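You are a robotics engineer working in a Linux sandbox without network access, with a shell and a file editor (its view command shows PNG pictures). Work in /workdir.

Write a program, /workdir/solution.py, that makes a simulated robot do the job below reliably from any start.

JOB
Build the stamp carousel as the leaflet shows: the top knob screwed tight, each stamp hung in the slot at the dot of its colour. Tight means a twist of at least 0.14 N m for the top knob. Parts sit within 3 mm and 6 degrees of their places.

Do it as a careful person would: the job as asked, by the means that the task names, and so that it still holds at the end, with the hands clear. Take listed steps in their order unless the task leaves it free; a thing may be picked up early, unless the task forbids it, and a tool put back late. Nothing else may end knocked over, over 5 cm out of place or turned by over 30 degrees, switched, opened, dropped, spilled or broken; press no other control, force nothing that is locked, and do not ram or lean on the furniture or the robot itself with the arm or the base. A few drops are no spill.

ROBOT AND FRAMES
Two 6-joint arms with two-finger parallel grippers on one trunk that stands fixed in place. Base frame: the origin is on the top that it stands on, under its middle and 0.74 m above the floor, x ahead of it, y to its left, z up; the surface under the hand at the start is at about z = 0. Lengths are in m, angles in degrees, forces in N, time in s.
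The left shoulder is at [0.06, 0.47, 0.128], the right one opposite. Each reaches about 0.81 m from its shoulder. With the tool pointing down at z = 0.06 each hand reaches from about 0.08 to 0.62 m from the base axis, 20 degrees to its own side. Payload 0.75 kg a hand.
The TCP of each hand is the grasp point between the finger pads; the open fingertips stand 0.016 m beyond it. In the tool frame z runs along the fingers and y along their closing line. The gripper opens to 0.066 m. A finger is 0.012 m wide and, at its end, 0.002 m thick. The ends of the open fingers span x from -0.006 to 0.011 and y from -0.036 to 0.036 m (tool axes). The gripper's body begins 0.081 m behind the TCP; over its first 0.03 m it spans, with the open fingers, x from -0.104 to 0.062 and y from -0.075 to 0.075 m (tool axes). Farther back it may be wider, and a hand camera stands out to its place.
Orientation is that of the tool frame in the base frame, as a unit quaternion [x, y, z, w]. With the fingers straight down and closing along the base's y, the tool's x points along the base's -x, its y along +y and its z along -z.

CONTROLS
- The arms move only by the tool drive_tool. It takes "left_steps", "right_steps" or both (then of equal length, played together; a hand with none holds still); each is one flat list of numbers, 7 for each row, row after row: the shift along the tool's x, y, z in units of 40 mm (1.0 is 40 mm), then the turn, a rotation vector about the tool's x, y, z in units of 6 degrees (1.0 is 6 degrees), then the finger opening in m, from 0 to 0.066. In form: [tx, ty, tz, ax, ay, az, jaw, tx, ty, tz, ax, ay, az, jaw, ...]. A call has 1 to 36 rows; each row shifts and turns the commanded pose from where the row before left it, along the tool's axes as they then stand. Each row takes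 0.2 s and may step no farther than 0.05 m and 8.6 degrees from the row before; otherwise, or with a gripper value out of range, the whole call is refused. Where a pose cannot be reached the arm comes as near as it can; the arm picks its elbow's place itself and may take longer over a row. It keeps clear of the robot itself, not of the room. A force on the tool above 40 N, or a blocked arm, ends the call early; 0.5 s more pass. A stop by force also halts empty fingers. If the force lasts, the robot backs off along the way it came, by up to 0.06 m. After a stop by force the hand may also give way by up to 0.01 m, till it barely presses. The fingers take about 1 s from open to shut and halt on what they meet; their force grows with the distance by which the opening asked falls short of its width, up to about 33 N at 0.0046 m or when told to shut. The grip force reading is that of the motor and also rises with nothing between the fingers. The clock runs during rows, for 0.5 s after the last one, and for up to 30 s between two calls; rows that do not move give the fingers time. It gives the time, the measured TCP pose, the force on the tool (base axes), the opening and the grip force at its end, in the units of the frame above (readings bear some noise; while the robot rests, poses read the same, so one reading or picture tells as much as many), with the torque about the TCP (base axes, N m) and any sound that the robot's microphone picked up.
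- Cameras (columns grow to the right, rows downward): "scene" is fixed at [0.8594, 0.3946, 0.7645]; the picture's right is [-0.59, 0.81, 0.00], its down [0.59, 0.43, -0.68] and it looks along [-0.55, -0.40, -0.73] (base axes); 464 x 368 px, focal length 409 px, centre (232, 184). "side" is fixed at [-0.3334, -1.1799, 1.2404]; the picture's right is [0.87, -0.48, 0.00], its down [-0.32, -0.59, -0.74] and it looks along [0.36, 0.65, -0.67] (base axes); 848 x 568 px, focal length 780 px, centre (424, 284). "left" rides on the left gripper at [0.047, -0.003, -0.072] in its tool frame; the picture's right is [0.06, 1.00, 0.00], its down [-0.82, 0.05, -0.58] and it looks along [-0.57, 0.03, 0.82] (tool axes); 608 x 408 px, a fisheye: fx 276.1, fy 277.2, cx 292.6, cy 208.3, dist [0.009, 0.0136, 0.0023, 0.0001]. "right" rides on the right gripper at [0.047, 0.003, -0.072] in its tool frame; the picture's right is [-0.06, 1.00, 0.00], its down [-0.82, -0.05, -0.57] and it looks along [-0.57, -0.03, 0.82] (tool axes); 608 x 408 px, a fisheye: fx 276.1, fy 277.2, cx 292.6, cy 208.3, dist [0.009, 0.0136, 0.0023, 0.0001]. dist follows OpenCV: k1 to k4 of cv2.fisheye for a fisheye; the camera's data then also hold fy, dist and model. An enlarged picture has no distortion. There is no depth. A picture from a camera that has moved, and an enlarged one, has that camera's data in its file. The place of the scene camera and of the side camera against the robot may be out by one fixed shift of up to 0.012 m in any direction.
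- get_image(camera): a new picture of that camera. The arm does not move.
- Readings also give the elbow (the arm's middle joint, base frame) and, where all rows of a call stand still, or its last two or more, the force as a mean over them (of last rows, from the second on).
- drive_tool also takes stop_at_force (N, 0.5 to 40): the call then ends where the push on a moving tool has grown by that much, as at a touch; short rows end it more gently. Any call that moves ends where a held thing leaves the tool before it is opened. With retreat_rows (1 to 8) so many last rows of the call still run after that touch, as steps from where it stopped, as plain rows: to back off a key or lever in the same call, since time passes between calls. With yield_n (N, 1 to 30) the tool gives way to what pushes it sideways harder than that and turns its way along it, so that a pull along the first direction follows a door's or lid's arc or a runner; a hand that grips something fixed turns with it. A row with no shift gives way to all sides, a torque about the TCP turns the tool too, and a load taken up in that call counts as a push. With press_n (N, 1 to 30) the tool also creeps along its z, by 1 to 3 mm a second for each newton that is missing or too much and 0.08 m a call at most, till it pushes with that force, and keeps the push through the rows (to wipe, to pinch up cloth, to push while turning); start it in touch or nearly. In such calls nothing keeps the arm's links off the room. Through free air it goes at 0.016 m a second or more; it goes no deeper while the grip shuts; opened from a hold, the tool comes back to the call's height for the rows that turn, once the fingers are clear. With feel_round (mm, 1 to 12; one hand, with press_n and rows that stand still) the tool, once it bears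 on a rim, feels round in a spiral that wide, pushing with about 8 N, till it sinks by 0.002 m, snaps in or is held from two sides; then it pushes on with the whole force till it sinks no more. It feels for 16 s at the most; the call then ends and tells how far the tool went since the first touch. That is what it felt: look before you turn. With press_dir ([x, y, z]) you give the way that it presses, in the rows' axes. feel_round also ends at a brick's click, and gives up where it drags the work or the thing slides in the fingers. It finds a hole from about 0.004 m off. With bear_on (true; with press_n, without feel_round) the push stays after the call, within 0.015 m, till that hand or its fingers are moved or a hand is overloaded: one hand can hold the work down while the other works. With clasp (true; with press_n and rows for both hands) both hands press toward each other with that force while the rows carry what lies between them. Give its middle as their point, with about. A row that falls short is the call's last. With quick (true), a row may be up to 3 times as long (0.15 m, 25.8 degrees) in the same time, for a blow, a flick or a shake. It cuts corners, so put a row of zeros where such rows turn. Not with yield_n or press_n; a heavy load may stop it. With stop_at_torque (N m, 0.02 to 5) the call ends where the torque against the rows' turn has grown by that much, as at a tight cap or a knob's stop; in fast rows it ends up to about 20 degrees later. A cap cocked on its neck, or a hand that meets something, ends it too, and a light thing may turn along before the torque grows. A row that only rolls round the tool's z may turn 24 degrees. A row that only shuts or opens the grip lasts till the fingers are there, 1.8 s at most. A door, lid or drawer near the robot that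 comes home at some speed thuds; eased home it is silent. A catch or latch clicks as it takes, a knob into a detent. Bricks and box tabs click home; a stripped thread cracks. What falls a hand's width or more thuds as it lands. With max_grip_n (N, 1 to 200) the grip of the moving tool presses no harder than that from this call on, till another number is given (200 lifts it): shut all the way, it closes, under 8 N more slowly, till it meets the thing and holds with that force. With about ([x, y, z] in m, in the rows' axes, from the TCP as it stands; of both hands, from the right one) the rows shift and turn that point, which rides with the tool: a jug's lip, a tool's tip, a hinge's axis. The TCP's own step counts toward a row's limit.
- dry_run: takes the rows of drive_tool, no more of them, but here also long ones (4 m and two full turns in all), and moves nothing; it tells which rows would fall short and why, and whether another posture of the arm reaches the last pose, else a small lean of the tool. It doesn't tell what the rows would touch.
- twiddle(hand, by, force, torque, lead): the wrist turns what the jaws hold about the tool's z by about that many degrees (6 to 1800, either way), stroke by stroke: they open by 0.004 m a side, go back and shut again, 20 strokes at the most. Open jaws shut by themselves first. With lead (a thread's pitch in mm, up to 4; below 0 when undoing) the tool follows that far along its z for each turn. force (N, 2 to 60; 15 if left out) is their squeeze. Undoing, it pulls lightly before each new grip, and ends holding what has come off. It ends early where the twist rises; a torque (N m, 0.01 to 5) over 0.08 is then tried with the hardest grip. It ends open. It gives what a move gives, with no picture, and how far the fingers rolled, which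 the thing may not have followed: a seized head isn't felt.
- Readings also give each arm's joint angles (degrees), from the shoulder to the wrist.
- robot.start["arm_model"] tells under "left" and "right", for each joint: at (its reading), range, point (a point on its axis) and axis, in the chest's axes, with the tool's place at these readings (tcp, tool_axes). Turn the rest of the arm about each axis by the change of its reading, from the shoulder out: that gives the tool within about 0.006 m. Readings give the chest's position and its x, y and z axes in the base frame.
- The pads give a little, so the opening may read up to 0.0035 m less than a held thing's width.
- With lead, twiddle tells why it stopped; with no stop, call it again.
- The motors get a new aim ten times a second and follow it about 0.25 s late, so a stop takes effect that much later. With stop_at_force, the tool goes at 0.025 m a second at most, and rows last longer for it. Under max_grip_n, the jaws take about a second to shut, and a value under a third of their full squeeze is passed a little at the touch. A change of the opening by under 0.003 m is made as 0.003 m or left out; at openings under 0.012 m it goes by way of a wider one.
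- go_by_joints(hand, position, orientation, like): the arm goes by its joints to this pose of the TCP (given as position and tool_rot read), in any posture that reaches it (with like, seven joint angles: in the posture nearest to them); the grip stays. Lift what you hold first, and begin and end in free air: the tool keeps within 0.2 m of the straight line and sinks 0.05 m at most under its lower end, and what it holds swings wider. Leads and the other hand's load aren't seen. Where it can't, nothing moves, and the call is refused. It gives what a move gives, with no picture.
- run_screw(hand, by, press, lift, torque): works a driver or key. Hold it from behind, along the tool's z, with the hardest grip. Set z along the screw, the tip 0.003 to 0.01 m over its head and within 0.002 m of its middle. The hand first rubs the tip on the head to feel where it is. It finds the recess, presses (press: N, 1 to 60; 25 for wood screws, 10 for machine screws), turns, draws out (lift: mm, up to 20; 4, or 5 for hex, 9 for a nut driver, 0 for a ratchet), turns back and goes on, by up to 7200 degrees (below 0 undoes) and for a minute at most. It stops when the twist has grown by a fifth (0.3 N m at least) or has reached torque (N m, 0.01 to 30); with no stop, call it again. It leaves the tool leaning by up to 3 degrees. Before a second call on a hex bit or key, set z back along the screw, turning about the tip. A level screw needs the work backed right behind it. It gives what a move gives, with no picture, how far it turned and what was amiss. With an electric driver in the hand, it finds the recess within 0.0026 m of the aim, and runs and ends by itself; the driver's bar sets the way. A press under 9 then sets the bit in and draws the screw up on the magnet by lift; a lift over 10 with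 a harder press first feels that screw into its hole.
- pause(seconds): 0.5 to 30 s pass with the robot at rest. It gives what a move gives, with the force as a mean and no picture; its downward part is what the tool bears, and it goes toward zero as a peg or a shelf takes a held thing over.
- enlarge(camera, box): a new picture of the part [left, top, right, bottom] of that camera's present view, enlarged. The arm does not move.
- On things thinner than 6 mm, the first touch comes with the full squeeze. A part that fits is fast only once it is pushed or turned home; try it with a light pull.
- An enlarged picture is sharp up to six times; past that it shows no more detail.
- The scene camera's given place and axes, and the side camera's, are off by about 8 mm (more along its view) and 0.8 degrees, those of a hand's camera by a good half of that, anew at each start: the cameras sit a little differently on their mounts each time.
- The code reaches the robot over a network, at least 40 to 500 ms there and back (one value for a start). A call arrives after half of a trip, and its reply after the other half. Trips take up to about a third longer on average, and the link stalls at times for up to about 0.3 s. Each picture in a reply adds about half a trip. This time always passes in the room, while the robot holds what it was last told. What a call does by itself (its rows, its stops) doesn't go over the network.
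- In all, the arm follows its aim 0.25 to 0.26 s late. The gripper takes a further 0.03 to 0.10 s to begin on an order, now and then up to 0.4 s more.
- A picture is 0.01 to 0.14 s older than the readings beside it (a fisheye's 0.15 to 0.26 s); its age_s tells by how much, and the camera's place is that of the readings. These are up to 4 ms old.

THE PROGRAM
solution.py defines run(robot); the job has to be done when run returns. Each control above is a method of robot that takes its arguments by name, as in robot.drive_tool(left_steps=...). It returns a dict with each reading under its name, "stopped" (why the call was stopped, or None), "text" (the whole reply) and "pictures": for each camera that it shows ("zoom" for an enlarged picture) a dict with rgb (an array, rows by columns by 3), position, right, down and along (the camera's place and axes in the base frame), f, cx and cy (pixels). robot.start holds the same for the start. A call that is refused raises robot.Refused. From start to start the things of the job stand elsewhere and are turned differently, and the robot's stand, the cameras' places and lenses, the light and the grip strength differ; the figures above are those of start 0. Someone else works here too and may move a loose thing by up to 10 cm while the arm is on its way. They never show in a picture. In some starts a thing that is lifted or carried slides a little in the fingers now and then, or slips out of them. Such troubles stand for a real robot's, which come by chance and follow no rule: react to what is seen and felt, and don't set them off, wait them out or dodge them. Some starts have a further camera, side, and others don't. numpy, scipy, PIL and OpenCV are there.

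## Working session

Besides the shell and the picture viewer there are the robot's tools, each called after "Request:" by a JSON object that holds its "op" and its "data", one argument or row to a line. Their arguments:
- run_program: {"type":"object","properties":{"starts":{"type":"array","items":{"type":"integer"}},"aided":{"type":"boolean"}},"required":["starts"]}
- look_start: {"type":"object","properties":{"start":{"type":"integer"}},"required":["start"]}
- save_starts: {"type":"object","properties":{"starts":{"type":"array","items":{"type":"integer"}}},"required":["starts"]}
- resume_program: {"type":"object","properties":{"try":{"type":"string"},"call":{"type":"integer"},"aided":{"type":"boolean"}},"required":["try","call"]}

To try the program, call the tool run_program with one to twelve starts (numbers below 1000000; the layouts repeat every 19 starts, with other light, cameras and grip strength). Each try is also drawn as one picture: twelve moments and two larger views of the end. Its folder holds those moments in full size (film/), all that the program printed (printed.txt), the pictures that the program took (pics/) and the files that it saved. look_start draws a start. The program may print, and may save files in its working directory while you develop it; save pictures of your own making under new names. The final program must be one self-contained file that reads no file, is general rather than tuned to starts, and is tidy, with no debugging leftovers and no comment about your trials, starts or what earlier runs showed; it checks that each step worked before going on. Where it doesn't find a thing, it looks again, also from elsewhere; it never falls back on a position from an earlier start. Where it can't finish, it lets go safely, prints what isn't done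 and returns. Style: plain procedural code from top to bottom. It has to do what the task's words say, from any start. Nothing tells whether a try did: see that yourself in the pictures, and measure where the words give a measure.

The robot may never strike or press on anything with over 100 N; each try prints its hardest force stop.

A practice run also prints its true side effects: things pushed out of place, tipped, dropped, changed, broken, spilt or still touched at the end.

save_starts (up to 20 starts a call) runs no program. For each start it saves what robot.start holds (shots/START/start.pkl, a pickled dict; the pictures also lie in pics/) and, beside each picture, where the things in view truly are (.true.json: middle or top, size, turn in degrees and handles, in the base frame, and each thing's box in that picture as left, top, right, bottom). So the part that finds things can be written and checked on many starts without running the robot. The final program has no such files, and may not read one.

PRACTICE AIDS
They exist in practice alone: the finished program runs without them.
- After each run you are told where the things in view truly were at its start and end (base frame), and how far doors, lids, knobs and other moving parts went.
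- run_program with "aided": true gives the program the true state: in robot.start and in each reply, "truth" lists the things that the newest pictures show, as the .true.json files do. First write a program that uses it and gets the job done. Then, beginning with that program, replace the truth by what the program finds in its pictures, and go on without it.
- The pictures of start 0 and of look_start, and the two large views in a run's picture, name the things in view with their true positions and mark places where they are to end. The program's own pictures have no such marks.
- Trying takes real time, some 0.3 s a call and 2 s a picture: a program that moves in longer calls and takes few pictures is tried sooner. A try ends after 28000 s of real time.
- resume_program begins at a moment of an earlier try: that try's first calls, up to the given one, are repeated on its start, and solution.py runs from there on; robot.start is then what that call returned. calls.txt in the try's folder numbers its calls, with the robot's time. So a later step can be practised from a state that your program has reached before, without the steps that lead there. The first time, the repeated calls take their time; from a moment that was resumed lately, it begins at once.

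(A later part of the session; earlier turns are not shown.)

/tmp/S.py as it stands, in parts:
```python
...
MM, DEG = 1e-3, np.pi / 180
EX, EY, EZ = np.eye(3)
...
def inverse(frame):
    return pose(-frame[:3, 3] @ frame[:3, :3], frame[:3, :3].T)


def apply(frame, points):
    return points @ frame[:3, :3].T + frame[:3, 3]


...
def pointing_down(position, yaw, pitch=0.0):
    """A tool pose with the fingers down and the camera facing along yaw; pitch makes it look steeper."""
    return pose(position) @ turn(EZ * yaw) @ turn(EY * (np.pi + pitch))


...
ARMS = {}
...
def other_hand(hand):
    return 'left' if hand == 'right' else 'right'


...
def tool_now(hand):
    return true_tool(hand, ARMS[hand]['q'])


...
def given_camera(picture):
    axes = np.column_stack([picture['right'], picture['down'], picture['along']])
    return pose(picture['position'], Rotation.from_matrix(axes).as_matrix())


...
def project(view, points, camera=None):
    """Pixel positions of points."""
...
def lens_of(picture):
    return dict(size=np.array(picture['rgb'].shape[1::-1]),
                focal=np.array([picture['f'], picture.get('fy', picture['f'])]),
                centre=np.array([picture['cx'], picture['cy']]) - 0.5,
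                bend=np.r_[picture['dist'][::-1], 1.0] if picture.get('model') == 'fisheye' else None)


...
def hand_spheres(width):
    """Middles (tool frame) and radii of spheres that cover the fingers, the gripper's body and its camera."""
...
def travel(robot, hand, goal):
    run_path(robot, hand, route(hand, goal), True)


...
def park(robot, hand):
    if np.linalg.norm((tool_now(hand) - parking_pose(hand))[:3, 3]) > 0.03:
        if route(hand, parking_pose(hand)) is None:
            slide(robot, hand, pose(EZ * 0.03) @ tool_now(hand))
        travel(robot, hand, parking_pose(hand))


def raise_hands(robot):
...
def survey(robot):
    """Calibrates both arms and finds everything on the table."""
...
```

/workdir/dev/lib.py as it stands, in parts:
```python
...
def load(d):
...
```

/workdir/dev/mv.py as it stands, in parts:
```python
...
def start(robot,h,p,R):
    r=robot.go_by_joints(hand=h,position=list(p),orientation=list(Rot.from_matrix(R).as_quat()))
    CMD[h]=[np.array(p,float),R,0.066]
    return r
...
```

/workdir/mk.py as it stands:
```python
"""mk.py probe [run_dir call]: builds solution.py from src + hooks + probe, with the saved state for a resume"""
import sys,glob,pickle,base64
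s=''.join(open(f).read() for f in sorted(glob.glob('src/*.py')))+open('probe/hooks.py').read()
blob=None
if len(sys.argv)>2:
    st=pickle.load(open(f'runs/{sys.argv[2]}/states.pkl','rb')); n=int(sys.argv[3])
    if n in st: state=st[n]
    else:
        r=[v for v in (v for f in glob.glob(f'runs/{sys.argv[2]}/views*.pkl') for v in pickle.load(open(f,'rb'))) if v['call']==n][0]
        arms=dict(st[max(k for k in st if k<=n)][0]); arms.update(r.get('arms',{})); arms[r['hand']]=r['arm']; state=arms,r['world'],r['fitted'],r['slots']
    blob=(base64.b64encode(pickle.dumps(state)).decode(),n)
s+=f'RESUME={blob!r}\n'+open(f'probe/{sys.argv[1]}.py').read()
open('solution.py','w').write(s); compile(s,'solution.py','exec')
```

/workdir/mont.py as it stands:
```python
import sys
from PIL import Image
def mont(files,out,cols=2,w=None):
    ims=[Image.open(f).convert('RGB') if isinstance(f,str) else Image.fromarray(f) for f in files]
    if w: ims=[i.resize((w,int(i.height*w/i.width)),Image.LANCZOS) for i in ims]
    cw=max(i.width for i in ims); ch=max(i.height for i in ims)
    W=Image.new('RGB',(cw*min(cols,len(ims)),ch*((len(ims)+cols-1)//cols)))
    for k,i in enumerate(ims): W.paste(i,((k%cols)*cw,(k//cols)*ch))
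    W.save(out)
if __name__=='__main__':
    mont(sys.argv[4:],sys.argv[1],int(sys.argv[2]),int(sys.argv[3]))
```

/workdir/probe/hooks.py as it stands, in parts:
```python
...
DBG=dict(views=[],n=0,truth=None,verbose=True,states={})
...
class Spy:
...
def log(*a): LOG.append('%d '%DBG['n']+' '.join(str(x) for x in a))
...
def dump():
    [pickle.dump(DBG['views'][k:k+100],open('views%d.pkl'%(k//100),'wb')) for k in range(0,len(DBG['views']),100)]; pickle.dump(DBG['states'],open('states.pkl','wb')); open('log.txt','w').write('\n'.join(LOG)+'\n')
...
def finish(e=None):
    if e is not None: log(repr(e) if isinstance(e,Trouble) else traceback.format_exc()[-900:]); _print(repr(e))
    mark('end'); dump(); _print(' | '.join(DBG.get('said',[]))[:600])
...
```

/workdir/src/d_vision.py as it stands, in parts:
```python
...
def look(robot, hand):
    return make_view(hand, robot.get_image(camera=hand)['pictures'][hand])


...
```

Request:
{"op": "run_program", "data": {
  "starts": [190,194,199,200,202,204,205,207],
  "aided": true
}}

```text
start 190: the program ran to its end; ended at 1521 s after 776 calls; force stops 0; side effects: none; picture: runs/042_start190/film.png
truly, at the start (base frame, m): carousel foot middle [0.365, -0.04, 0.083], turned -90.0 degrees; chrome column middle [0.417, 0.337, 0.038], turned -154.0 degrees; brass bearing middle [0.461, 0.354, 0.005], turned -52.0 degrees; slotted plate middle [0.325, 0.228, 0.02], turned -94.0 degrees; teal collar middle [0.266, 0.345, 0.018], turned -94.0 degrees; clip dish middle [0.389, -0.438, 0.018], turned -134.0 degrees; round stamp middle [0.4, -0.25, 0.04], turned -90.0 degrees; round stamp middle [0.3, -0.336, 0.04], turned 42.0 degrees; round stamp middle [0.4, -0.366, 0.04], turned -90.0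 degrees; round stamp middle [0.32, -0.192, 0.04], turned -90.0 degrees; round stamp middle [0.223, -0.407, 0.013], turned -67.0 degrees; round stamp middle [0.493, -0.308, 0.013], turned 87.0 degrees; round stamp middle [0.32, -0.25, 0.04], turned -90.0 degrees; round stamp middle [0.4, -0.192, 0.04], turned -90.0 degrees; top knob middle [0.32, -0.438, 0.019], turned 0.0 degrees; leaflet middle [0.609, -0.03, 0.133], turned -91.0 degrees
truly, at the end (base frame, m): carousel foot middle [0.253, -0.046, 0.083], turned -97.0 degrees; chrome column middle [0.253, -0.046, 0.05], turned 150.0 degrees; brass bearing middle [0.253, -0.046, 0.085], turned -67.0 degrees; slotted plate middle [0.253, -0.046, 0.102], turned -136.0 degrees; teal collar middle [0.253, -0.046, 0.124], turned -162.0 degrees; clip dish middle [0.253, -0.046, 0.144], turned -142.0 degrees; round stamp middle [0.209, -0.087, 0.083], turned -83.0 degrees; round stamp middle [0.253, -0.107, 0.083], turned 97.0 degrees; round stamp middle [0.296, -0.089, 0.083], turned 26.0 degrees; round stamp middle [0.315, -0.046, 0.083], turned 36.0 degrees; round stamp middle [0.3, -0.003, 0.083], turned -73.0 degrees; round stamp middle [0.256, 0.017, 0.083], turned 95.0 degrees; round stamp middle [0.21, 0.001, 0.083], turned 15.0 degrees; round stamp middle [0.192, -0.043, 0.083], turned -138.0 degrees; top knob middle [0.253, -0.046, 0.166], turned 65.0 degrees; stamp board middle [0.355, -0.321, 0.004], turned -90.0 degrees
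Trying again: dropped dish | Trying again: dropped white | Trying again: dropped blue | Trying again: stopped in row 6 (right hand): the held thing left the tool; the commanded pose is now the measured one | The carousel is built.

start 194: the program ran to its end; ended at 2430 s after 1034 calls; force stops 0; side effects: none; picture: runs/042_start194/film.png
truly, at the start (base frame, m): carousel foot middle [0.365, 0.01, 0.083], turned -90.0 degrees; chrome column middle [0.4, 0.351, 0.038], turned 49.0 degrees; brass bearing middle [0.353, 0.329, 0.013], turned -93.0 degrees; slotted plate middle [0.353, 0.216, 0.02], turned -93.0 degrees; teal collar middle [0.293, 0.333, 0.018], turned -93.0 degrees; clip dish middle [0.449, -0.383, 0.017], turned -173.0 degrees; round stamp middle [0.4, -0.2, 0.04], turned -90.0 degrees; round stamp middle [0.273, -0.247, 0.04], turned -19.0 degrees; round stamp middle [0.4, -0.316, 0.04], turned -90.0 degrees; round stamp middle [0.32, -0.142, 0.04], turned -90.0 degrees; round stamp middle [0.228, -0.396, 0.032], turned -30.0 degrees; round stamp middle [0.4, -0.258, 0.04], turned -90.0 degrees; round stamp middle [0.32, -0.2, 0.04], turned -90.0 degrees; round stamp middle [0.4, -0.142, 0.04], turned -90.0 degrees; top knob middle [0.374, -0.401, 0.019], turned 19.0 degrees; stamp board middle [0.355, -0.27, 0.004], turned -90.0 degrees
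truly, at the end (base frame, m): 
Trying again: stopped in row 6 (left hand): the held thing left the tool; the commanded pose is now the measured one | Trying again: dropped column | Trying again: dropped green | Trying again: stopped in row 6 (right hand): the held thing left the tool; the commanded pose is now the measured one | Trying again: the green stamp is not where it was | Trying again: the green stamp is not where it was | Trying again: the green stamp is not where it was | Trying again: the green stamp cannot be found | Trying again: the green stamp is not where it was | Trying again: dropped orange | Trying again:

start 199: the program ran to its end; ended at 1416 s after 701 calls; force stops 0; side effects: none; picture: runs/042_start199/film.png
truly, at the start (base frame, m): carousel foot middle [0.315, -0.04, 0.083], turned -90.0 degrees; chrome column middle [0.344, 0.311, 0.038], turned -2.0 degrees; brass bearing middle [0.395, 0.355, 0.005], turned -12.0 degrees; slotted plate middle [0.31, 0.175, 0.02], turned -85.0 degrees; teal collar middle [0.234, 0.282, 0.018], turned -85.0 degrees; clip dish middle [0.332, -0.474, 0.017], turned 106.0 degrees; round stamp middle [0.35, -0.25, 0.04], turned -90.0 degrees; round stamp middle [0.27, -0.308, 0.04], turned -90.0 degrees; round stamp middle [0.315, -0.356, 0.04], turned 178.0 degrees; round stamp middle [0.27, -0.192, 0.04], turned -90.0 degrees; round stamp middle [0.248, -0.381, 0.04], turned -138.0 degrees; round stamp middle [0.394, -0.308, 0.04], turned 38.0 degrees; round stamp middle [0.27, -0.25, 0.04], turned -90.0 degrees; round stamp middle [0.35, -0.192, 0.04], turned -90.0 degrees; top knob middle [0.27, -0.438, 0.019], turned 0.0 degrees; stamp board middle [0.305, -0.32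, 0.004], turned -90.0 degrees
truly, at the end (base frame, m): carousel foot middle [0.238, -0.047, 0.083], turned -97.0 degrees; chrome column middle [0.238, -0.047, 0.05], turned -25.0 degrees; brass bearing middle [0.239, -0.047, 0.085], turned -86.0 degrees; slotted plate middle [0.239, -0.047, 0.102], turned -141.0 degrees; teal collar middle [0.238, -0.047, 0.124], turned -149.0 degrees; clip dish middle [0.238, -0.047, 0.144], turned -77.0 degrees; round stamp middle [0.192, -0.086, 0.083], turned -87.0 degrees; round stamp middle [0.232, -0.108, 0.083], turned -43.0 degrees; round stamp middle [0.278, -0.094, 0.083], turned -74.0 degrees; round stamp middle [0.301, -0.053, 0.083], turned 39.0 degrees; round stamp middle [0.286, -0.008, 0.083], turned 58.0 degrees; round stamp middle [0.244, 0.013, 0.083], turned -77.0 degrees; round stamp middle [0.199, 0.0, 0.083], turned -142.0 degrees; round stamp middle [0.177, -0.04, 0.083], turned -134.0 degrees; top knob middle [0.238, -0.047, 0.166], turned 112.0 degrees; stamp board middle [0.305, -0.32, 0.004], turned -90.0 degrees
Trying again: dropped dish | Trying again: dropped white | Trying again: dropped green | The carousel is built.

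start 200: the program ran to its end; ended at 1799 s after 839 calls; force stops 0; side effects: none; picture: runs/042_start200/film.png
truly, at the start (base frame, m): carousel foot middle [0.315, 0.06, 0.083], turned -90.0 degrees; chrome column middle [0.371, 0.4, 0.038], turned -28.0 degrees; brass bearing middle [0.294, 0.396, 0.013], turned -105.0 degrees; slotted plate middle [0.271, 0.286, 0.02], turned -105.0 degrees; teal collar middle [0.236, 0.412, 0.018], turned -105.0 degrees; clip dish middle [0.37, -0.343, 0.018], turned 48.0 degrees; round stamp middle [0.35, -0.15, 0.04], turned -90.0 degrees; round stamp middle [0.252, -0.207, 0.04], turned -105.0 degrees; round stamp middle [0.365, -0.271, 0.04], turned 6.0 degrees; round stamp middle [0.27, -0.092, 0.04], turned -90.0 degrees; round stamp middle [0.232, -0.276, 0.04], turned 104.0 degrees; round stamp middle [0.35, -0.208, 0.04], turned -90.0 degrees; round stamp middle [0.27, -0.15, 0.04], turned -90.0 degrees; round stamp middle [0.35, -0.092, 0.04], turned -90.0 degrees; top knob middle [0.294, -0.419, 0.011], turned 109.0 degrees; stamp board middle [0.305, -0.22, 0.004], turned -90.0 degrees
truly, at the end (base frame, m): carousel foot middle [0.203, 0.003, 0.083], turned -90.0 degrees; chrome column middle [0.203, 0.003, 0.05], turned -98.0 degrees; brass bearing middle [0.203, 0.003, 0.085], turned -76.0 degrees; slotted plate middle [0.203, 0.003, 0.102], turned -128.0 degrees; teal collar middle [0.203, 0.003, 0.124], turned -136.0 degrees; clip dish middle [0.203, 0.003, 0.144], turned 83.0 degrees; round stamp middle [0.084, -0.067, 0.013], turned -105.0 degrees; round stamp middle [0.211, -0.058, 0.083], turned -61.0 degrees; round stamp middle [0.253, -0.033, 0.083], turned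 116.0 degrees; round stamp middle [0.266, 0.012, 0.083], turned 137.0 degrees; round stamp middle [0.243, 0.053, 0.083], turned -69.0 degrees; round stamp middle [0.196, 0.064, 0.083], turned 144.0 degrees; round stamp middle [0.154, 0.041, 0.083], turned -175.0 degrees; round stamp middle [0.142, -0.003, 0.083], turned -141.0 degrees; top knob middle [0.203, 0.003, 0.166], turned 155.0 degrees; carousel parts board middle [0.274, 0.319, 0.004], turned -105.0 degrees
Trying again: dropped dish | Trying again: dropped white | Trying again: dropped red | Trying again: no grip reached the red stamp | Trying again: no grip reached the red stamp | Trying again: no grip reached the red stamp | Trying again: no grip reached the red stamp | Trying again: no grip reached the red stamp | Trying again: no grip reached the red stamp | Not fitted: red

start 202: the program ran to its end; ended at 1630 s after 728 calls; force stops 0; side effects: none; picture: runs/042_start202/film.png
truly, at the start (base frame, m): carousel foot middle [0.265, -0.04, 0.083], turned -90.0 degrees; chrome column middle [0.301, 0.268, 0.038], turned -109.0 degrees; brass bearing middle [0.355, 0.273, 0.01], turned 157.0 degrees; slotted plate middle [0.213, 0.178, 0.02], turned -109.0 degrees; teal collar middle [0.187, 0.306, 0.018], turned -109.0 degrees; clip dish middle [0.284, -0.481, 0.016], turned 53.0 degrees; round stamp middle [0.3, -0.25, 0.04], turned -90.0 degrees; round stamp middle [0.22, -0.308, 0.04], turned -90.0 degrees; round stamp middle [0.3, -0.366, 0.04], turned -90.0 degrees; round stamp middle [0.22, -0.192, 0.04], turned -90.0 degrees; round stamp middle [0.202, -0.378, 0.04], turned -103.0 degrees; round stamp middle [0.3, -0.308, 0.04], turned -90.0 degrees; round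 stamp middle [0.22, -0.25, 0.04], turned -90.0 degrees; round stamp middle [0.3, -0.192, 0.04], turned -90.0 degrees; top knob middle [0.22, -0.438, 0.019], turned 0.0 degrees; leaflet middle [0.505, -0.04, 0.133], turned -90.0 degrees
truly, at the end (base frame, m): carousel foot middle [0.238, -0.041, 0.083], turned -93.0 degrees; chrome column middle [0.239, -0.041, 0.05], turned -123.0 degrees; brass bearing middle [0.239, -0.041, 0.085], turned 120.0 degrees; slotted plate middle [0.239, -0.041, 0.102], turned -134.0 degrees; teal collar middle [0.239, -0.041, 0.124], turned -147.0 degrees; clip dish middle [0.239, -0.041, 0.144], turned -157.0 degrees; round stamp middle [0.196, -0.084, 0.083], turned -90.0 degrees; round stamp middle [0.24, -0.103, 0.083], turned 42.0 degrees; round stamp middle [0.283, -0.082, 0.083], turned -124.0 degrees; round stamp middle [0.302, -0.04, 0.083], turned 19.0 degrees; round stamp middle [0.281, 0.003, 0.083], turned 53.0 degrees; round stamp middle [0.236, 0.022, 0.083], turned 136.0 degrees; round stamp middle [0.194, 0.004, 0.083], turned 163.0 degrees; round stamp middle [0.176, -0.041, 0.083], turned -139.0 degrees; top knob middle [0.238, -0.041, 0.166], turned -26.0 degrees; stamp board middle [0.255, -0.32, 0.004], turned -90.0 degrees
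Trying again: dropped collar | Trying again: dropped blue | Trying again: dropped yellow | The carousel is built.

start 204: the program ran to its end; ended at 1760 s after 789 calls; force stops 0; side effects: none; picture: runs/042_start204/film.png
truly, at the start (base frame, m): carousel foot middle [0.365, -0.09, 0.083], turned -90.0 degrees; chrome column middle [0.385, 0.26, 0.038], turned -77.0 degrees; brass bearing middle [0.386, 0.31, 0.011], turned -93.0 degrees; slotted plate middle [0.357, 0.138, 0.02], turned -77.0 degrees; teal collar middle [0.268, 0.233, 0.018], turned -77.0 degrees; clip dish middle [0.439, -0.412, 0.018], turned 93.0 degrees; round stamp middle [0.4, -0.3, 0.04], turned -90.0 degrees; round stamp middle [0.313, -0.398, 0.04], turned -82.0 degrees; round stamp middle [0.373, -0.431, 0.04], turned 8.0 degrees; round stamp middle [0.32, -0.242, 0.04], turned -90.0 degrees; round stamp middle [0.275, -0.465, 0.04], turned 170.0 degrees; round stamp middle [0.392, -0.351, 0.04], turned -151.0 degrees; round stamp middle [0.32, -0.3, 0.04], turned -90.0 degrees; round stamp middle [0.4, -0.242, 0.04], turned -90.0 degrees; top knob middle [0.337, -0.483, 0.019], turned 29.0 degrees; carousel parts board middle [0.344, 0.169, 0.004], turned -77.0 degrees
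truly, at the end (base frame, m): carousel foot middle [0.237, -0.052, 0.083], turned -91.0 degrees; chrome column middle [0.238, -0.052, 0.05], turned -102.0 degrees; brass bearing middle [0.238, -0.051, 0.085], turned 132.0 degrees; slotted plate middle [0.238, -0.052, 0.102], turned -143.0 degrees; teal collar middle [0.238, -0.052, 0.124], turned -146.0 degrees; clip dish middle [0.238, -0.052, 0.144], turned 118.0 degrees; round stamp middle [0.189, -0.088, 0.083], turned -83.0 degrees; round stamp middle [0.128, -0.045, 0.013], turned 23.0 degrees; round stamp middle [0.276, -0.099, 0.083], turned 130.0 degrees; round stamp middle [0.299, -0.059, 0.083], turned 38.0 degrees; round stamp middle [0.289, -0.015, 0.083], turned 24.0 degrees; round stamp middle [0.248, 0.011, 0.083], turned 74.0 degrees; round stamp middle [0.201, -0.001, 0.083], turned 171.0 degrees; round stamp middle [0.177, -0.042, 0.083], turned -134.0 degrees; top knob middle [0.237, -0.052, 0.166], turned 83.0 degrees; stamp board middle [0.355, -0.37, 0.004], turned -90.0 degrees
Trying again: dropped column | Trying again: dropped white | Trying again: dropped orange | Trying again: no grip reached the orange stamp | Trying again: no grip reached the orange stamp | Trying again: no grip reached the orange stamp | Trying again: no grip reached the orange stamp | Trying again: no grip reached the orange stamp | Trying again: no grip reached the orange stamp | Not fitted: orange

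start 205: the program ran to its end; ended at 1651 s after 835 calls; force stops 0; side effects: none; picture: runs/042_start205/film.png
truly, at the start (base frame, m): carousel foot middle [0.365, 0.01, 0.083], turned -90.0 degrees; chrome column middle [0.41, 0.385, 0.038], turned 35.0 degrees; brass bearing middle [0.334, 0.351, 0.013], turned -93.0 degrees; slotted plate middle [0.333, 0.238, 0.02], turned -93.0 degrees; teal collar middle [0.274, 0.355, 0.018], turned -93.0 degrees; clip dish middle [0.441, -0.352, 0.018], turned -9.0 degrees; round stamp middle [0.4, -0.2, 0.04], turned -90.0 degrees; round stamp middle [0.283, -0.249, 0.04], turned -146.0 degrees; round stamp middle [0.375, -0.316, 0.04], turned 34.0 degrees; round stamp middle [0.32, -0.142, 0.04], turned -90.0 degrees; round stamp middle [0.295, -0.314, 0.04], turned -17.0 degrees; round stamp middle [0.4, -0.258, 0.04], turned -90.0 degrees; round stamp middle [0.32, -0.2, 0.04], turned -90.0 degrees; round stamp middle [0.4, -0.142, 0.04], turned -90.0 degrees; top knob middle [0.33, -0.411, 0.019], turned 134.0 degrees; carousel parts board middle [0.329, 0.271, 0.004], turned -93.0 degrees
truly, at the end (base frame, m): carousel foot middle [0.238, -0.045, 0.083], turned -97.0 degrees; chrome column middle [0.239, -0.045, 0.05], turned -45.0 degrees; brass bearing middle [0.239, -0.046, 0.085], turned -81.0 degrees; slotted plate middle [0.239, -0.045, 0.102], turned -135.0 degrees; teal collar middle [0.239, -0.046, 0.124], turned -159.0 degrees; clip dish middle [0.239, -0.046, 0.144], turned 19.0 degrees; round stamp middle [0.195, -0.088, 0.083], turned -80.0 degrees; round stamp middle [0.24, -0.108, 0.083], turned 140.0 degrees; round stamp middle [0.283, -0.089, 0.083],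 turned 146.0 degrees; round stamp middle [0.301, -0.046, 0.083], turned 101.0 degrees; round stamp middle [0.284, -0.001, 0.083], turned 79.0 degrees; round stamp middle [0.238, 0.015, 0.083], turned 143.0 degrees; round stamp middle [0.195, -0.002, 0.083], turned -20.0 degrees; round stamp middle [0.177, -0.044, 0.083], turned -136.0 degrees; top knob middle [0.238, -0.045, 0.166], turned -151.0 degrees; carousel parts board middle [0.329, 0.271, 0.004], turned -93.0 degrees
Trying again: dropped column | Trying again: dropped white | Trying again: stopped in row 6 (right hand): the held thing left the tool; the commanded pose is now the measured one | Trying again: the blue stamp cannot be hung in this grip | Trying again: dropped orange | The carousel is built.

start 207: the program ran to its end; ended at 1516 s after 788 calls; force stops 0; side effects: none; picture: runs/042_start207/film.png
truly, at the start (base frame, m): carousel foot middle [0.265, -0.04, 0.083], turned -90.0 degrees; chrome column middle [0.3, 0.299, 0.038], turned -111.0 degrees; brass bearing middle [0.244, 0.32, 0.013], turned -111.0 degrees; slotted plate middle [0.209, 0.212, 0.02], turned -111.0 degrees; teal collar middle [0.188, 0.341, 0.018], turned -111.0 degrees; clip dish middle [0.336, -0.477, 0.016], turned 50.0 degrees; round stamp middle [0.3, -0.25, 0.04], turned -90.0 degrees; round stamp middle [0.22, -0.308, 0.04], turned -90.0 degrees; round stamp middle [0.393, -0.383, 0.013], turned 112.0 degrees; round stamp middle [0.22, -0.192, 0.04], turned -90.0 degrees; round stamp middle [0.181, -0.367, 0.04], turned 83.0 degrees; round stamp middle [0.28, -0.342, 0.04], turned -175.0 degrees; round stamp middle [0.22, -0.25, 0.04], turned -90.0 degrees; round stamp middle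 [0.3, -0.192, 0.04], turned -90.0 degrees; top knob middle [0.24, -0.445, 0.019], turned 111.0 degrees; leaflet middle [0.504, -0.023, 0.133], turned -88.0 degrees
truly, at the end (base frame, m): carousel foot middle [0.266, -0.04, 0.083], turned -92.0 degrees; chrome column middle [0.267, -0.041, 0.05], turned -134.0 degrees; brass bearing middle [0.267, -0.041, 0.085], turned -67.0 degrees; slotted plate middle [0.266, -0.041, 0.102], turned -140.0 degrees; teal collar middle [0.266, -0.041, 0.124], turned -92.0 degrees; clip dish middle [0.266, -0.041, 0.144], turned 173.0 degrees; round stamp middle [0.218, -0.08, 0.083], turned -94.0 degrees; round stamp middle [0.261, -0.102, 0.083], turned -36.0 degrees; round stamp middle [0.306, -0.087, 0.083], turned 55.0 degrees; round stamp middle [0.328, -0.046, 0.083], turned 24.0 degrees; round stamp middle [0.315, -0.002, 0.083], turned -98.0 degrees; round stamp middle [0.272, 0.019, 0.083], turned 166.0 degrees; round stamp middle [0.226, 0.006, 0.083], turned 43.0 degrees; round stamp middle [0.205, -0.034, 0.083], turned -153.0 degrees; top knob middle [0.266, -0.04, 0.166], turned 43.0 degrees; stamp board middle [0.255, -0.32, 0.004], turned -90.0 degrees
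Trying again: dropped knob | Trying again: dropped white | Trying again: dropped orange | The carousel is built.
```

```bash
cd /workdir; for s in 194 200 204; do echo "== $s"; grep -E "PRINT|DROPPING|SHOVE|review|STOPPED.*left the" runs/042_start$s/log.txt | cut -c1-170 | tail -42; done
```

```text
== 194
61 STOPPED drive_tool stopped in row 6 (left hand): the held thing left the tool; the commanded pose is now the measured one
61 PRINT Trying again: stopped in row 6 (left hand): the held thing left the tool; the commanded pose is now the measured one
78   review True missing []
90 DROPPING column [395 357 177]
93 PRINT Trying again: dropped column
128   review True missing []
508 DROPPING green [203 -111 170]
511 PRINT Trying again: dropped green
528   review True missing []
539 STOPPED drive_tool stopped in row 6 (right hand): the held thing left the tool; the commanded pose is now the measured one
539 PRINT Trying again: stopped in row 6 (right hand): the held thing left the tool; the commanded pose is now the measured one
574   review True missing []
577 PRINT Trying again: the green stamp is not where it was
610   review True missing []
613 PRINT Trying again: the green stamp is not where it was
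642   review True missing []
645 PRINT Trying again: the green stamp is not where it was
678   review False missing ['green']
678 PRINT Trying again: the green stamp cannot be found
710   review True missing []
713 PRINT Trying again: the green stamp is not where it was
758 DROPPING orange [253 -205 130]
761 PRINT Trying again: dropped orange
778   review True missing ['green']
832 PRINT Trying again: no hand reaches the place of the red stamp
847   review True missing ['green']
847 PRINT Trying again: no hand reaches the place of the red stamp
879   review True missing ['green']
879 PRINT Trying again: no hand reaches the place of the red stamp
911   review True missing ['green']
911 PRINT Trying again: no hand reaches the place of the red stamp
939   review True missing ['green']
939 PRINT Trying again: no hand reaches the place of the red stamp
971   review True missing ['green']
971 PRINT Trying again: no hand reaches the place of the red stamp
1003   review True missing ['green']
1003 PRINT Trying again: no hand reaches the place of the red stamp
1034 PRINT Not fitted: green, red
== 200
182 DROPPING dish [365 -339 164]
185 PRINT Trying again: dropped dish
202   review True missing []
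421 DROPPING white [264 -150 105]
424 PRINT Trying again: dropped white
441   review True missing []
613 DROPPING red [146 -81 170]
616 PRINT Trying again: dropped red
633   review True missing []
633  SHOVE red [83 -67 14] [-0.97 0.23 -0.07] None
633 PRINT Trying again: no grip reached the red stamp
665   review True missing []
665  SHOVE red [82 -67 14] [-0.97 0.23 -0.07] None
665 PRINT Trying again: no grip reached the red stamp
696   review True missing []
696  SHOVE red [82 -67 14] [-0.97 0.23 -0.07] None
696 PRINT Trying again: no grip reached the red stamp
724   review True missing []
724  SHOVE red [82 -67 14] [-0.97 0.23 -0.07] None
724 PRINT Trying again: no grip reached the red stamp
756   review True missing []
756  SHOVE red [82 -67 14] [-0.97 0.23 -0.07] None
756 PRINT Trying again: no grip reached the red stamp
787   review True missing []
787  SHOVE red [82 -66 14] [-0.97 0.23 -0.07] None
787 PRINT Trying again: no grip reached the red stamp
839 PRINT Not fitted: red
== 204
63 DROPPING column [380 264 175]
66 PRINT Trying again: dropped column
83   review True missing []
393 DROPPING white [320 -299 58]
396 PRINT Trying again: dropped white
413   review True missing []
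554 DROPPING orange [163 -122 85]
557 PRINT Trying again: dropped orange
574   review False missing ['orange']
588   review True missing []
588  SHOVE orange [158 -70 14] [-0.11 0.99 -0.07] ('right', '[182 -115 23]', '[159 -75 23]', '[0.47 0.40 -0.79]')
593 PRINT Trying again: no grip reached the orange stamp
626   review True missing []
626  SHOVE orange [129 -44 14] [-0.28 0.96 -0.07] None
626 PRINT Trying again: no grip reached the orange stamp
658   review True missing []
658  SHOVE orange [129 -44 14] [-0.28 0.96 -0.07] None
658 PRINT Trying again: no grip reached the orange stamp
686   review True missing []
686  SHOVE orange [129 -44 14] [-0.28 0.96 -0.07] None
686 PRINT Trying again: no grip reached the orange stamp
718   review True missing []
718  SHOVE orange [129 -44 14] [-0.28 0.96 -0.07] None
718 PRINT Trying again: no grip reached the orange stamp
749   review True missing []
749  SHOVE orange [129 -44 14] [-0.28 0.96 -0.07] None
749 PRINT Trying again: no grip reached the orange stamp
789 PRINT Not fitted: orange
```

View /workdir/runs/042_start194/film.png

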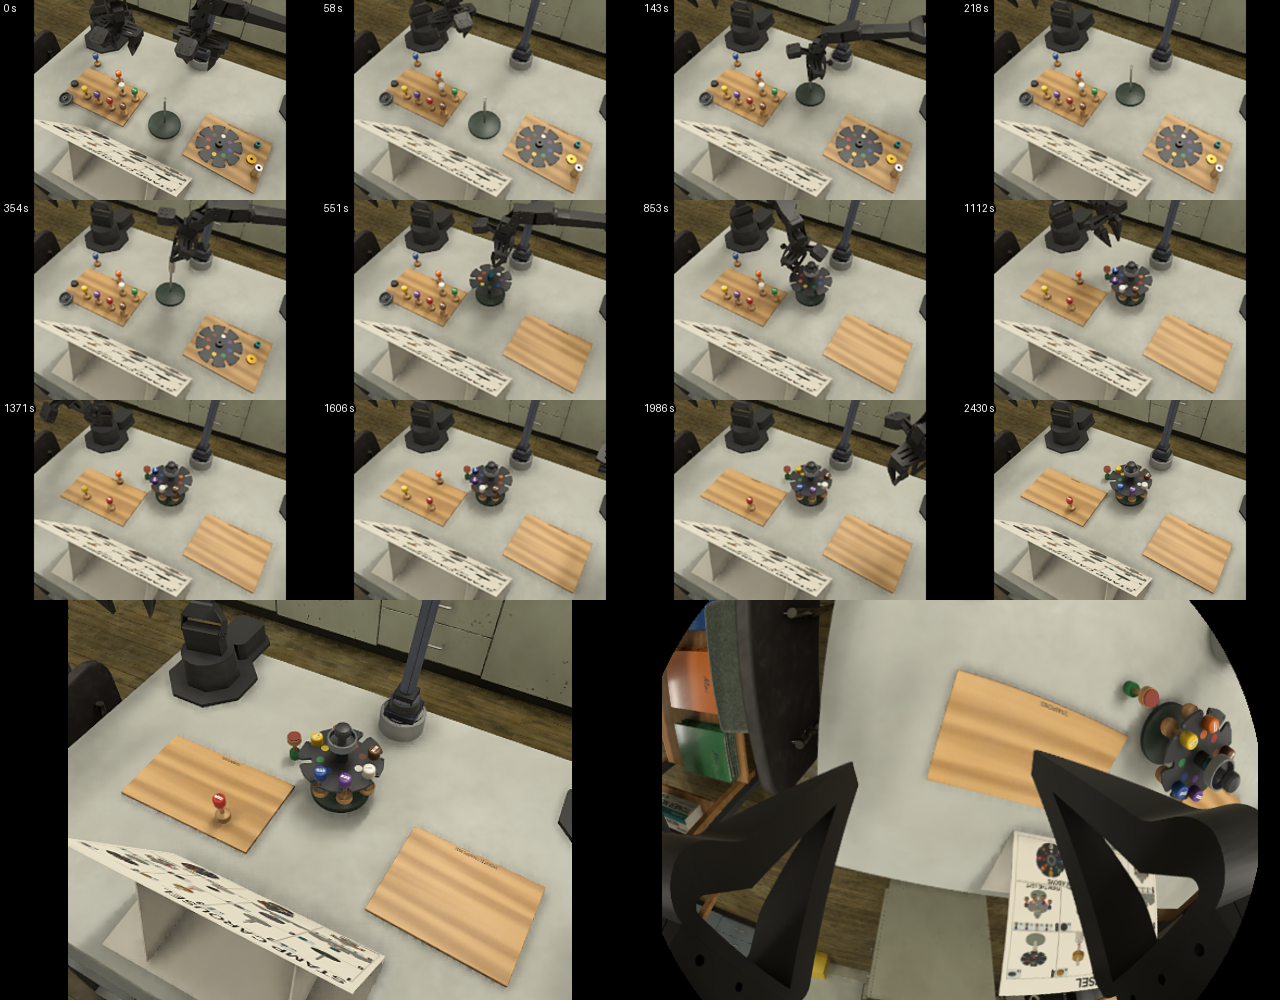

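```bash
cd /workdir && cat dev/lib.py | head -50; sed -n 1,75p src/d_vision.py; cat > probe/p9.py <<'EOF'
def run(robot):
    robot=Spy(robot); out=[]
    try:
        raise_hands(robot); survey(robot)
        def snap(h):
            for cam in ('scene','side'):
                if cam in robot.start['pictures']:
                    p=robot.start['pictures'][cam]; c=apply(inverse(given_camera(p)),apply(tool_now(h),-EZ*.09)); u=c[:2]/c[2]*p['f']+[p['cx'],p['cy']]; r=.15/c[2]*p['f']
                    z=robot.enlarge(camera=cam,box=[int(max(0,u[0]-r)),int(max(0,u[1]-r)),int(u[0]+r),int(u[1]+r)])['pictures']['zoom']
                    out.append(dict(cam=cam,pic=z,tool=tool_now(h),width=ARMS[h]['width'],q=ARMS[h]['q']))
            v=look(robot,other_hand(h)); out.append(dict(cam='hand',pic=DBG['views'][-1]['pic'],camera=v['camera'],lens=ARMS[other_hand(h)]['lens'],tool=tool_now(h),width=ARMS[h]['width'],q=ARMS[h]['q']))
        travel(robot,'left',pointing_down((.25,.16,.27),-90*DEG,-35*DEG))
        ARMS['right']['jaw']=.04
        for yaw,pitch in ((90,0),(0,0),(-45,0),(180,0),(90,-50)):
            travel(robot,'right',pointing_down((.25,-.2,.2),yaw*DEG,pitch*DEG)); snap('right')
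        park(robot,'left')
        for yaw in (90,180,0):
            travel(robot,'right',pointing_down((.06,-.22,.1),yaw*DEG,0))
            for x in (.0,.06,.1):
              for z in (.03,.1):
                d=tool_now('right')[:3,:3].T
                rows=[*(d@[x-.06,0,z-.1]/.04),0,0,0,.04]+[*(d@[0,.01,0]/.04),0,0,0,.04]*22
                log('DRY',yaw,x,z,robot.dry_run(right_steps=[float(r) for r in rows])['text'][:330].replace('\n',' / '))
        park(robot,'right'); finish()
    except Exception as e: finish(e)
    pickle.dump(out,open('hand.pkl','wb'))
EOF
python mk.py p9
```

```text
import sys,pickle,glob,time,importlib,types
import numpy as np, cv2
sys.path.insert(0,'/workdir')
from mont import mont
np.set_printoptions(precision=2,suppress=True,linewidth=200)
src=''.join(open(f).read() for f in sorted(glob.glob('/workdir/src/*.py')))
open('/tmp/S.py','w').write(src); sys.path.insert(0,'/tmp')
import S
from S import *
def load(d):
    L=pickle.load(open(d+'/log.pkl','rb')); ARMS.clear(); views=[]; fingers={}; truth={}
    for l in L:
        h=l['hand']
        if h not in ARMS: ARMS[h]=dict(errors=np.zeros(12),given_mount=l['given'],mount=l['given'],load=None)
        ARMS[h].update(q=l['q'],width=l['w']); v=make_view(h,l['pic']); v['truth']=l['truth']
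        for t in l['truth'] or []: truth[t['name']+(str(t['centre']) if t['name']=='round stamp' else '')]=t
        if l['kind']=='fingers': fingers[h]=v
        else: views.append(v)
    return views,fingers,list(truth.values())
def draw(view,items,scale=1,mask=False,gain=1.3):
    im=np.clip(view['rgb']*gain,0,255).astype(np.uint8)
    if mask: im[view['clear']<.5,0]=110
    im=cv2.resize(im,None,fx=scale,fy=scale,interpolation=cv2.INTER_CUBIC)
    for name,frame in items:
        for u in shown_edges(view,name,frame)[1]:
            cv2.circle(im,tuple(int(round(v*16)) for v in (u+.5)*scale-.5),10,(255,0,255),-1,cv2.LINE_AA,4)
    return im
def loadcal(d):
    V,F,T=load(d); C=pickle.load(open(d+'/cal.pkl','rb'))
    for h in SIDE: ARMS[h]['errors'],ARMS[h]['mount']=C[h]
    for v in V: place_camera(v)
    return V,T
def kindof(t): return {'round stamp':'stamp','carousel parts board':'parts board','stamp board':'stamp board'}.get(t['name'],t['name'].split()[-1])
def trueframe(t):
    k=kindof(t); R=Rotation.from_euler('xz',[t['tilt'],t['yaw']],degrees=True).as_matrix()
    if k in BOARDS or k=='leaflet': return pose((*t['centre'][:2],0))@turn(EZ*(t['yaw']+90)*DEG)
    return pose(t['centre'],R)@pose(-EZ*t['size'][2]/2)
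def crop(view,name,frame,half=30,scale=4,plain=False):
    u=np.clip(project(view,middle(name,frame)[None])[0].astype(int),half,np.array(view['rgb'].shape[1::-1])-half)
    return draw(view,[] if plain else [(name,frame)],scale)[(u[1]-half)*scale:(u[1]+half)*scale,(u[0]-half)*scale:(u[0]+half)*scale]
def rundir(d): return [x for x in sorted(glob.glob('/workdir/runs/*')) if d in x][-1]
_V={}
def views_of(d):
    d=rundir(d)
    if d not in _V: _V[d]=[v for f in sorted(glob.glob(d+'/views*.pkl')) for v in pickle.load(open(f,'rb'))]
    return _V[d]
def enter(r):
    ARMS.update({h:dict(a) for h,a in r['arms'].items()}); ARMS[r['hand']]=dict(r['arm']); WORLD.clear(); WORLD.update(r['world']); FITTED[:]=r['fitted']; SLOTS.update(r['slots'])
    v=make_view(r['hand'],dict(r['pic'],rgb=cv2.imdecode(r['pic']['rgb'],1))); v['call']=r['call']; v['truth']=r['truth']; return v
def state(d,call): return enter([v for v in views_of(d) if v['call']<=call][-1])
# ---------------------------------------------------------------- pictures

def project(view, points, camera=None):
    """Pixel positions of points."""
    local = apply(inverse(view['camera'] if camera is None else camera), points)
    if view['bend'] is None:
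        flat = local[..., :2] / np.maximum(local[..., 2:], 1e-3)
    else:
        off_axis = np.hypot(local[..., :1], local[..., 1:2]) + 1e-12
        angle = np.arctan2(off_axis, local[..., 2:])
        flat = local[..., :2] / off_axis * angle * np.polyval(view['bend'], angle * angle)
    return flat * view['focal'] + view['centre']


def sample(image, pixels):
    """Interpolated values; zero outside the picture."""
    if pixels.size == 0:
        return np.zeros(pixels.shape[:-1] + image.shape[2:], np.float32)
    spots = np.clip(pixels, -9999, 9999).astype(np.float32).reshape(-1, pixels.shape[-2], 2)
    return cv2.remap(image, spots, None, cv2.INTER_LINEAR).reshape(pixels.shape[:-1] + image.shape[2:])


def clear_of_fingers(view):
    """One where the picture shows the room, zero where it shows the fingers or ends."""
    mask = np.zeros(view['size'][::-1], np.uint8)
    mask[3:-3, 3:-3] = 1
    outer, inner, back, back_up, outer_up = FINGER_CORNERS
    root = np.array([(-25, 5, -50), (-20, 8, -85), (20, 50, -85), (26, 31, -51), (26, 27, -43), (26, 12, -43)]) * MM
    corners = np.array([outer + (EX + EY + EZ) * MM, inner + (EX - EY + EZ) * MM, back - (EX + EY - EZ) * MM,
                        back_up - EY * MM, *root, outer_up + EX * MM]) + EY * view['width'] / 2
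    border = joined([line(a, b, 0.004) for a, b in zip(corners, np.roll(corners, -1, 0))])[0]
    for side in (1, -1):
        pixels = project(view, border * [1, side, 1], ARMS[view['hand']]['mount'])
        cv2.fillPoly(mask, [np.clip(pixels, -9999, 9999).round().astype(np.int32)], 0)
    return cv2.erode(mask, np.ones((5, 5), np.uint8)).astype(np.float32)


def without(view, names):
    """The view with these things blanked out as well."""
    clear = view['clear'].copy()
    for name in names:
        for radius, bottom, top in HULLS[kind(name)]:
            rims = np.vstack([ring(radius + MM, height, 32)[0] for height in (bottom - MM, top + MM)])
            pixels = np.clip(project(view, apply(frame_of(name), rims)), -9999, 9999)
            cv2.fillConvexPoly(clear, cv2.convexHull(pixels.round().astype(np.int32)), 0)
    return dict(view, clear=clear)


def place_camera(view):
    view['camera'] = true_tool(view['hand'], view['q']) @ ARMS[view['hand']]['mount']
    view['clear'] = clear_of_fingers(view)


def lens_of(picture):
    return dict(size=np.array(picture['rgb'].shape[1::-1]),
                focal=np.array([picture['f'], picture.get('fy', picture['f'])]),
                centre=np.array([picture['cx'], picture['cy']]) - 0.5,
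                bend=np.r_[picture['dist'][::-1], 1.0] if picture.get('model') == 'fisheye' else None)


def make_view(hand, picture):
    arm = ARMS[hand]
    q = ideal_joints(hand, given_camera(picture) @ inverse(arm['given_mount']))
    rgb = np.ascontiguousarray(picture['rgb'], np.uint8)
    if q is not None and np.abs(q - arm['q']).max() < DEG:
        arm['q'] = q
    lab = cv2.cvtColor(rgb / np.float32(255), cv2.COLOR_RGB2Lab) * np.float32([1, 1.5, 1.5])
    view = dict(hand=hand, q=arm['q'], width=arm['width'], rgb=rgb, lab=lab, **lens_of(picture))
    view['grain'] = grain(lab, *((1.6, 0.5) if view['bend'] is None else (1.0, 0.8)))
    place_camera(view)
    return view


def look(robot, hand):
    return make_view(hand, robot.get_image(camera=hand)['pictures'][hand])
```

Request:
{"op": "run_program", "data": {
  "starts": [0],
  "aided": true
}}

```text
start 0: the program ran to its end; ended at 185 s after 84 calls; force stops 0; side effects: none; picture: runs/043_start0/film.png
truly, at the start (base frame, m): carousel foot middle [0.365, -0.04, 0.083], turned -90.0 degrees; chrome column middle [0.417, 0.337, 0.038], turned -154.0 degrees; brass bearing middle [0.461, 0.354, 0.005], turned -52.0 degrees; slotted plate middle [0.325, 0.228, 0.02], turned -94.0 degrees; teal collar middle [0.266, 0.345, 0.018], turned -94.0 degrees; clip dish middle [0.389, -0.438, 0.018], turned -134.0 degrees; round stamp middle [0.4, -0.25, 0.04], turned -90.0 degrees; round stamp middle [0.3, -0.336, 0.04], turned 42.0 degrees; round stamp middle [0.4, -0.366, 0.04], turned -90.0 degrees; round stamp middle [0.32, -0.192, 0.04], turned -90.0 degrees; round stamp middle [0.223, -0.407, 0.013], turned -67.0 degrees; round stamp middle [0.493, -0.308, 0.013], turned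 87.0 degrees; round stamp middle [0.32, -0.25, 0.04], turned -90.0 degrees; round stamp middle [0.4, -0.192, 0.04], turned -90.0 degrees; top knob middle [0.32, -0.438, 0.019], turned 0.0 degrees; stamp board middle [0.355, -0.32, 0.004], turned -90.0 degrees
truly, at the end (base frame, m): carousel foot middle [0.365, -0.04, 0.083], turned -90.0 degrees; chrome column middle [0.417, 0.337, 0.038], turned -154.0 degrees; brass bearing middle [0.461, 0.354, 0.005], turned -52.0 degrees; slotted plate middle [0.325, 0.228, 0.02], turned -94.0 degrees; teal collar middle [0.266, 0.345, 0.018], turned -94.0 degrees; clip dish middle [0.389, -0.438, 0.018], turned -134.0 degrees; round stamp middle [0.4, -0.25, 0.04], turned -90.0 degrees; round stamp middle [0.3, -0.336, 0.04], turned 42.0 degrees; round stamp middle [0.4, -0.366, 0.04], turned -90.0 degrees; round stamp middle [0.32, -0.192, 0.04], turned -90.0 degrees; round stamp middle [0.223, -0.407, 0.013], turned -67.0 degrees; round stamp middle [0.493, -0.308, 0.013], turned 87.0 degrees; round stamp middle [0.32, -0.25, 0.04], turned -90.0 degrees; round stamp middle [0.4, -0.192, 0.04], turned -90.0 degrees; top knob middle [0.32, -0.438, 0.019], turned 0.0 degrees; stamp board middle [0.355, -0.32, 0.004], turned -90.0 degrees
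```

```bash
cd /workdir && grep -E "DRY|Trouble|Error" runs/043_start0/log.txt | cut -c1-300; cat > t89.py <<'EOF'
from dev.lib import *
H=pickle.load(open('runs/043_start0/hand.pkl','rb')); ims=[]
for r in H:
    if r['cam']=='hand': v=dict(r['lens'],camera=r['camera']); rgb=cv2.imdecode(r['pic']['rgb'],1)
    else: v=dict(lens_of(r['pic']),camera=given_camera(r['pic'])); rgb=r['pic']['rgb']
    im=np.ascontiguousarray((255*(rgb/255)**.55).astype(np.uint8)); s=1
    if r['cam']=='hand': s=2; im=cv2.resize(im,None,fx=2,fy=2,interpolation=cv2.INTER_CUBIC)
    if len(sys.argv)>1:
      for p in hand_spheres(r['width']):
        w=apply(r['tool'],p[:3]); u=project(v,w[None])[0]*s; rad=p[3]/np.linalg.norm(w-v['camera'][:3,3])*v['focal'][0]*s
        cv2.circle(im,tuple(int(x) for x in u),max(1,int(rad)),(255,0,255),1,cv2.LINE_AA)
    if r['cam']=='hand':
        u=(project(v,apply(r['tool'],-EZ*.09)[None])[0]*2).astype(int); im=im[max(0,u[1]-200):u[1]+200,max(0,u[0]-200):u[0]+200]
    ims.append(cv2.resize(im,(380,380)))
cv2.imwrite('/tmp/a.png',np.hstack([np.vstack(ims[k:k+3]) for k in range(0,len(ims),3)])[...,::-1])
EOF
python t89.py
```

```text
63 DRY 90 0.0 0.03 right hand would fall short: row 10, 11, 12, 13, 14, 15, 16, 17, 18, 19, 20, 21, 22, 23 (row 10: the arm would meet the robot's body; short by 0.01 m and 0.0 degrees; no clear posture reaches the last pose from here)
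64 DRY 90 0.0 0.1 right hand would fall short: row 11, 12, 13, 14, 15, 16, 17, 18, 19, 20, 21, 22, 23 (row 11: the arm would meet the robot's body; short by 0.006 m and 0.0 degrees; no clear posture reaches the last pose from here)
65 DRY 90 0.06 0.03 right hand would fall short: row 17, 18, 19, 20, 21, 22, 23 (row 17: the arm would meet the robot's body; short by 0.012 m and 0.0 degrees; no clear posture reaches the last pose from here)
66 DRY 90 0.06 0.1 right hand would fall short: row 20, 21, 22, 23 (row 20: the arm would meet the robot's body; short by 0.009 m and 0.0 degrees; no clear posture reaches the last pose from here; it does with the tool turned by [0.0, 30.0, 1.0] degrees about the base axes)
67 DRY 90 0.1 0.03 every row is in reach
68 DRY 90 0.1 0.1 every row is in reach
70 DRY 180 0.0 0.03 right hand would fall short: row 14, 15, 16, 17, 18, 19, 20, 21, 22, 23 (row 14: the arm would meet the robot's body; short by 0.013 m and 0.0 degrees; no clear posture reaches the last pose from here)
71 DRY 180 0.0 0.1 right hand would fall short: row 14, 15, 16, 17, 18, 19, 20, 21, 22, 23 (row 14: the arm would meet the robot's body; short by 0.008 m and 0.0 degrees; no clear posture reaches the last pose from here)
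72 DRY 180 0.06 0.03 right hand would fall short: row 17, 18, 19, 20, 21, 22, 23 (row 17: the arm would meet the robot's body; short by 0.012 m and 0.0 degrees; no clear posture reaches the last pose from here)
73 DRY 180 0.06 0.1 right hand would fall short: row 19, 20, 21, 22, 23 (row 19: the arm would meet the robot's body; short by 0.008 m and 0.0 degrees; no clear posture reaches the last pose from here; it does with the tool turned by [0.0, 15.0, 1.0] degrees about the base axes)
74 DRY 180 0.1 0.03 right hand would fall short: row 19, 20, 21, 22, 23 (row 19: the arm would meet the robot's body; short by 0.008 m and 0.0 degrees; no clear posture reaches the last pose from here; it does with the tool turned by [-11.0, 10.0, 1.0] degrees about the base axes)
75 DRY 180 0.1 0.1 every row is in reach
78 DRY 0 0.0 0.03 right hand would fall short: row 13, 14, 15, 16, 17, 18, 19, 20, 21, 22, 23 (row 13: the arm would meet the robot's body; short by 0.006 m and 0.0 degrees; no clear posture reaches the last pose from here)
79 DRY 0 0.0 0.1 right hand would fall short: row 14, 15, 16, 17, 18, 19, 20, 21, 22, 23 (row 14: the arm would meet the robot's body; short by 0.009 m and 0.0 degrees; no clear posture reaches the last pose from here)
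80 DRY 0 0.06 0.03 right hand would fall short: row 16, 17, 18, 19, 20, 21, 22, 23 (row 16: the arm would meet the robot's body; short by 0.008 m and 0.0 degrees; no clear posture reaches the last pose from here)
81 DRY 0 0.06 0.1 every row is in reach
82 DRY 0 0.1 0.03 every row is in reach
83 DRY 0 0.1 0.1 every row is in reach
```

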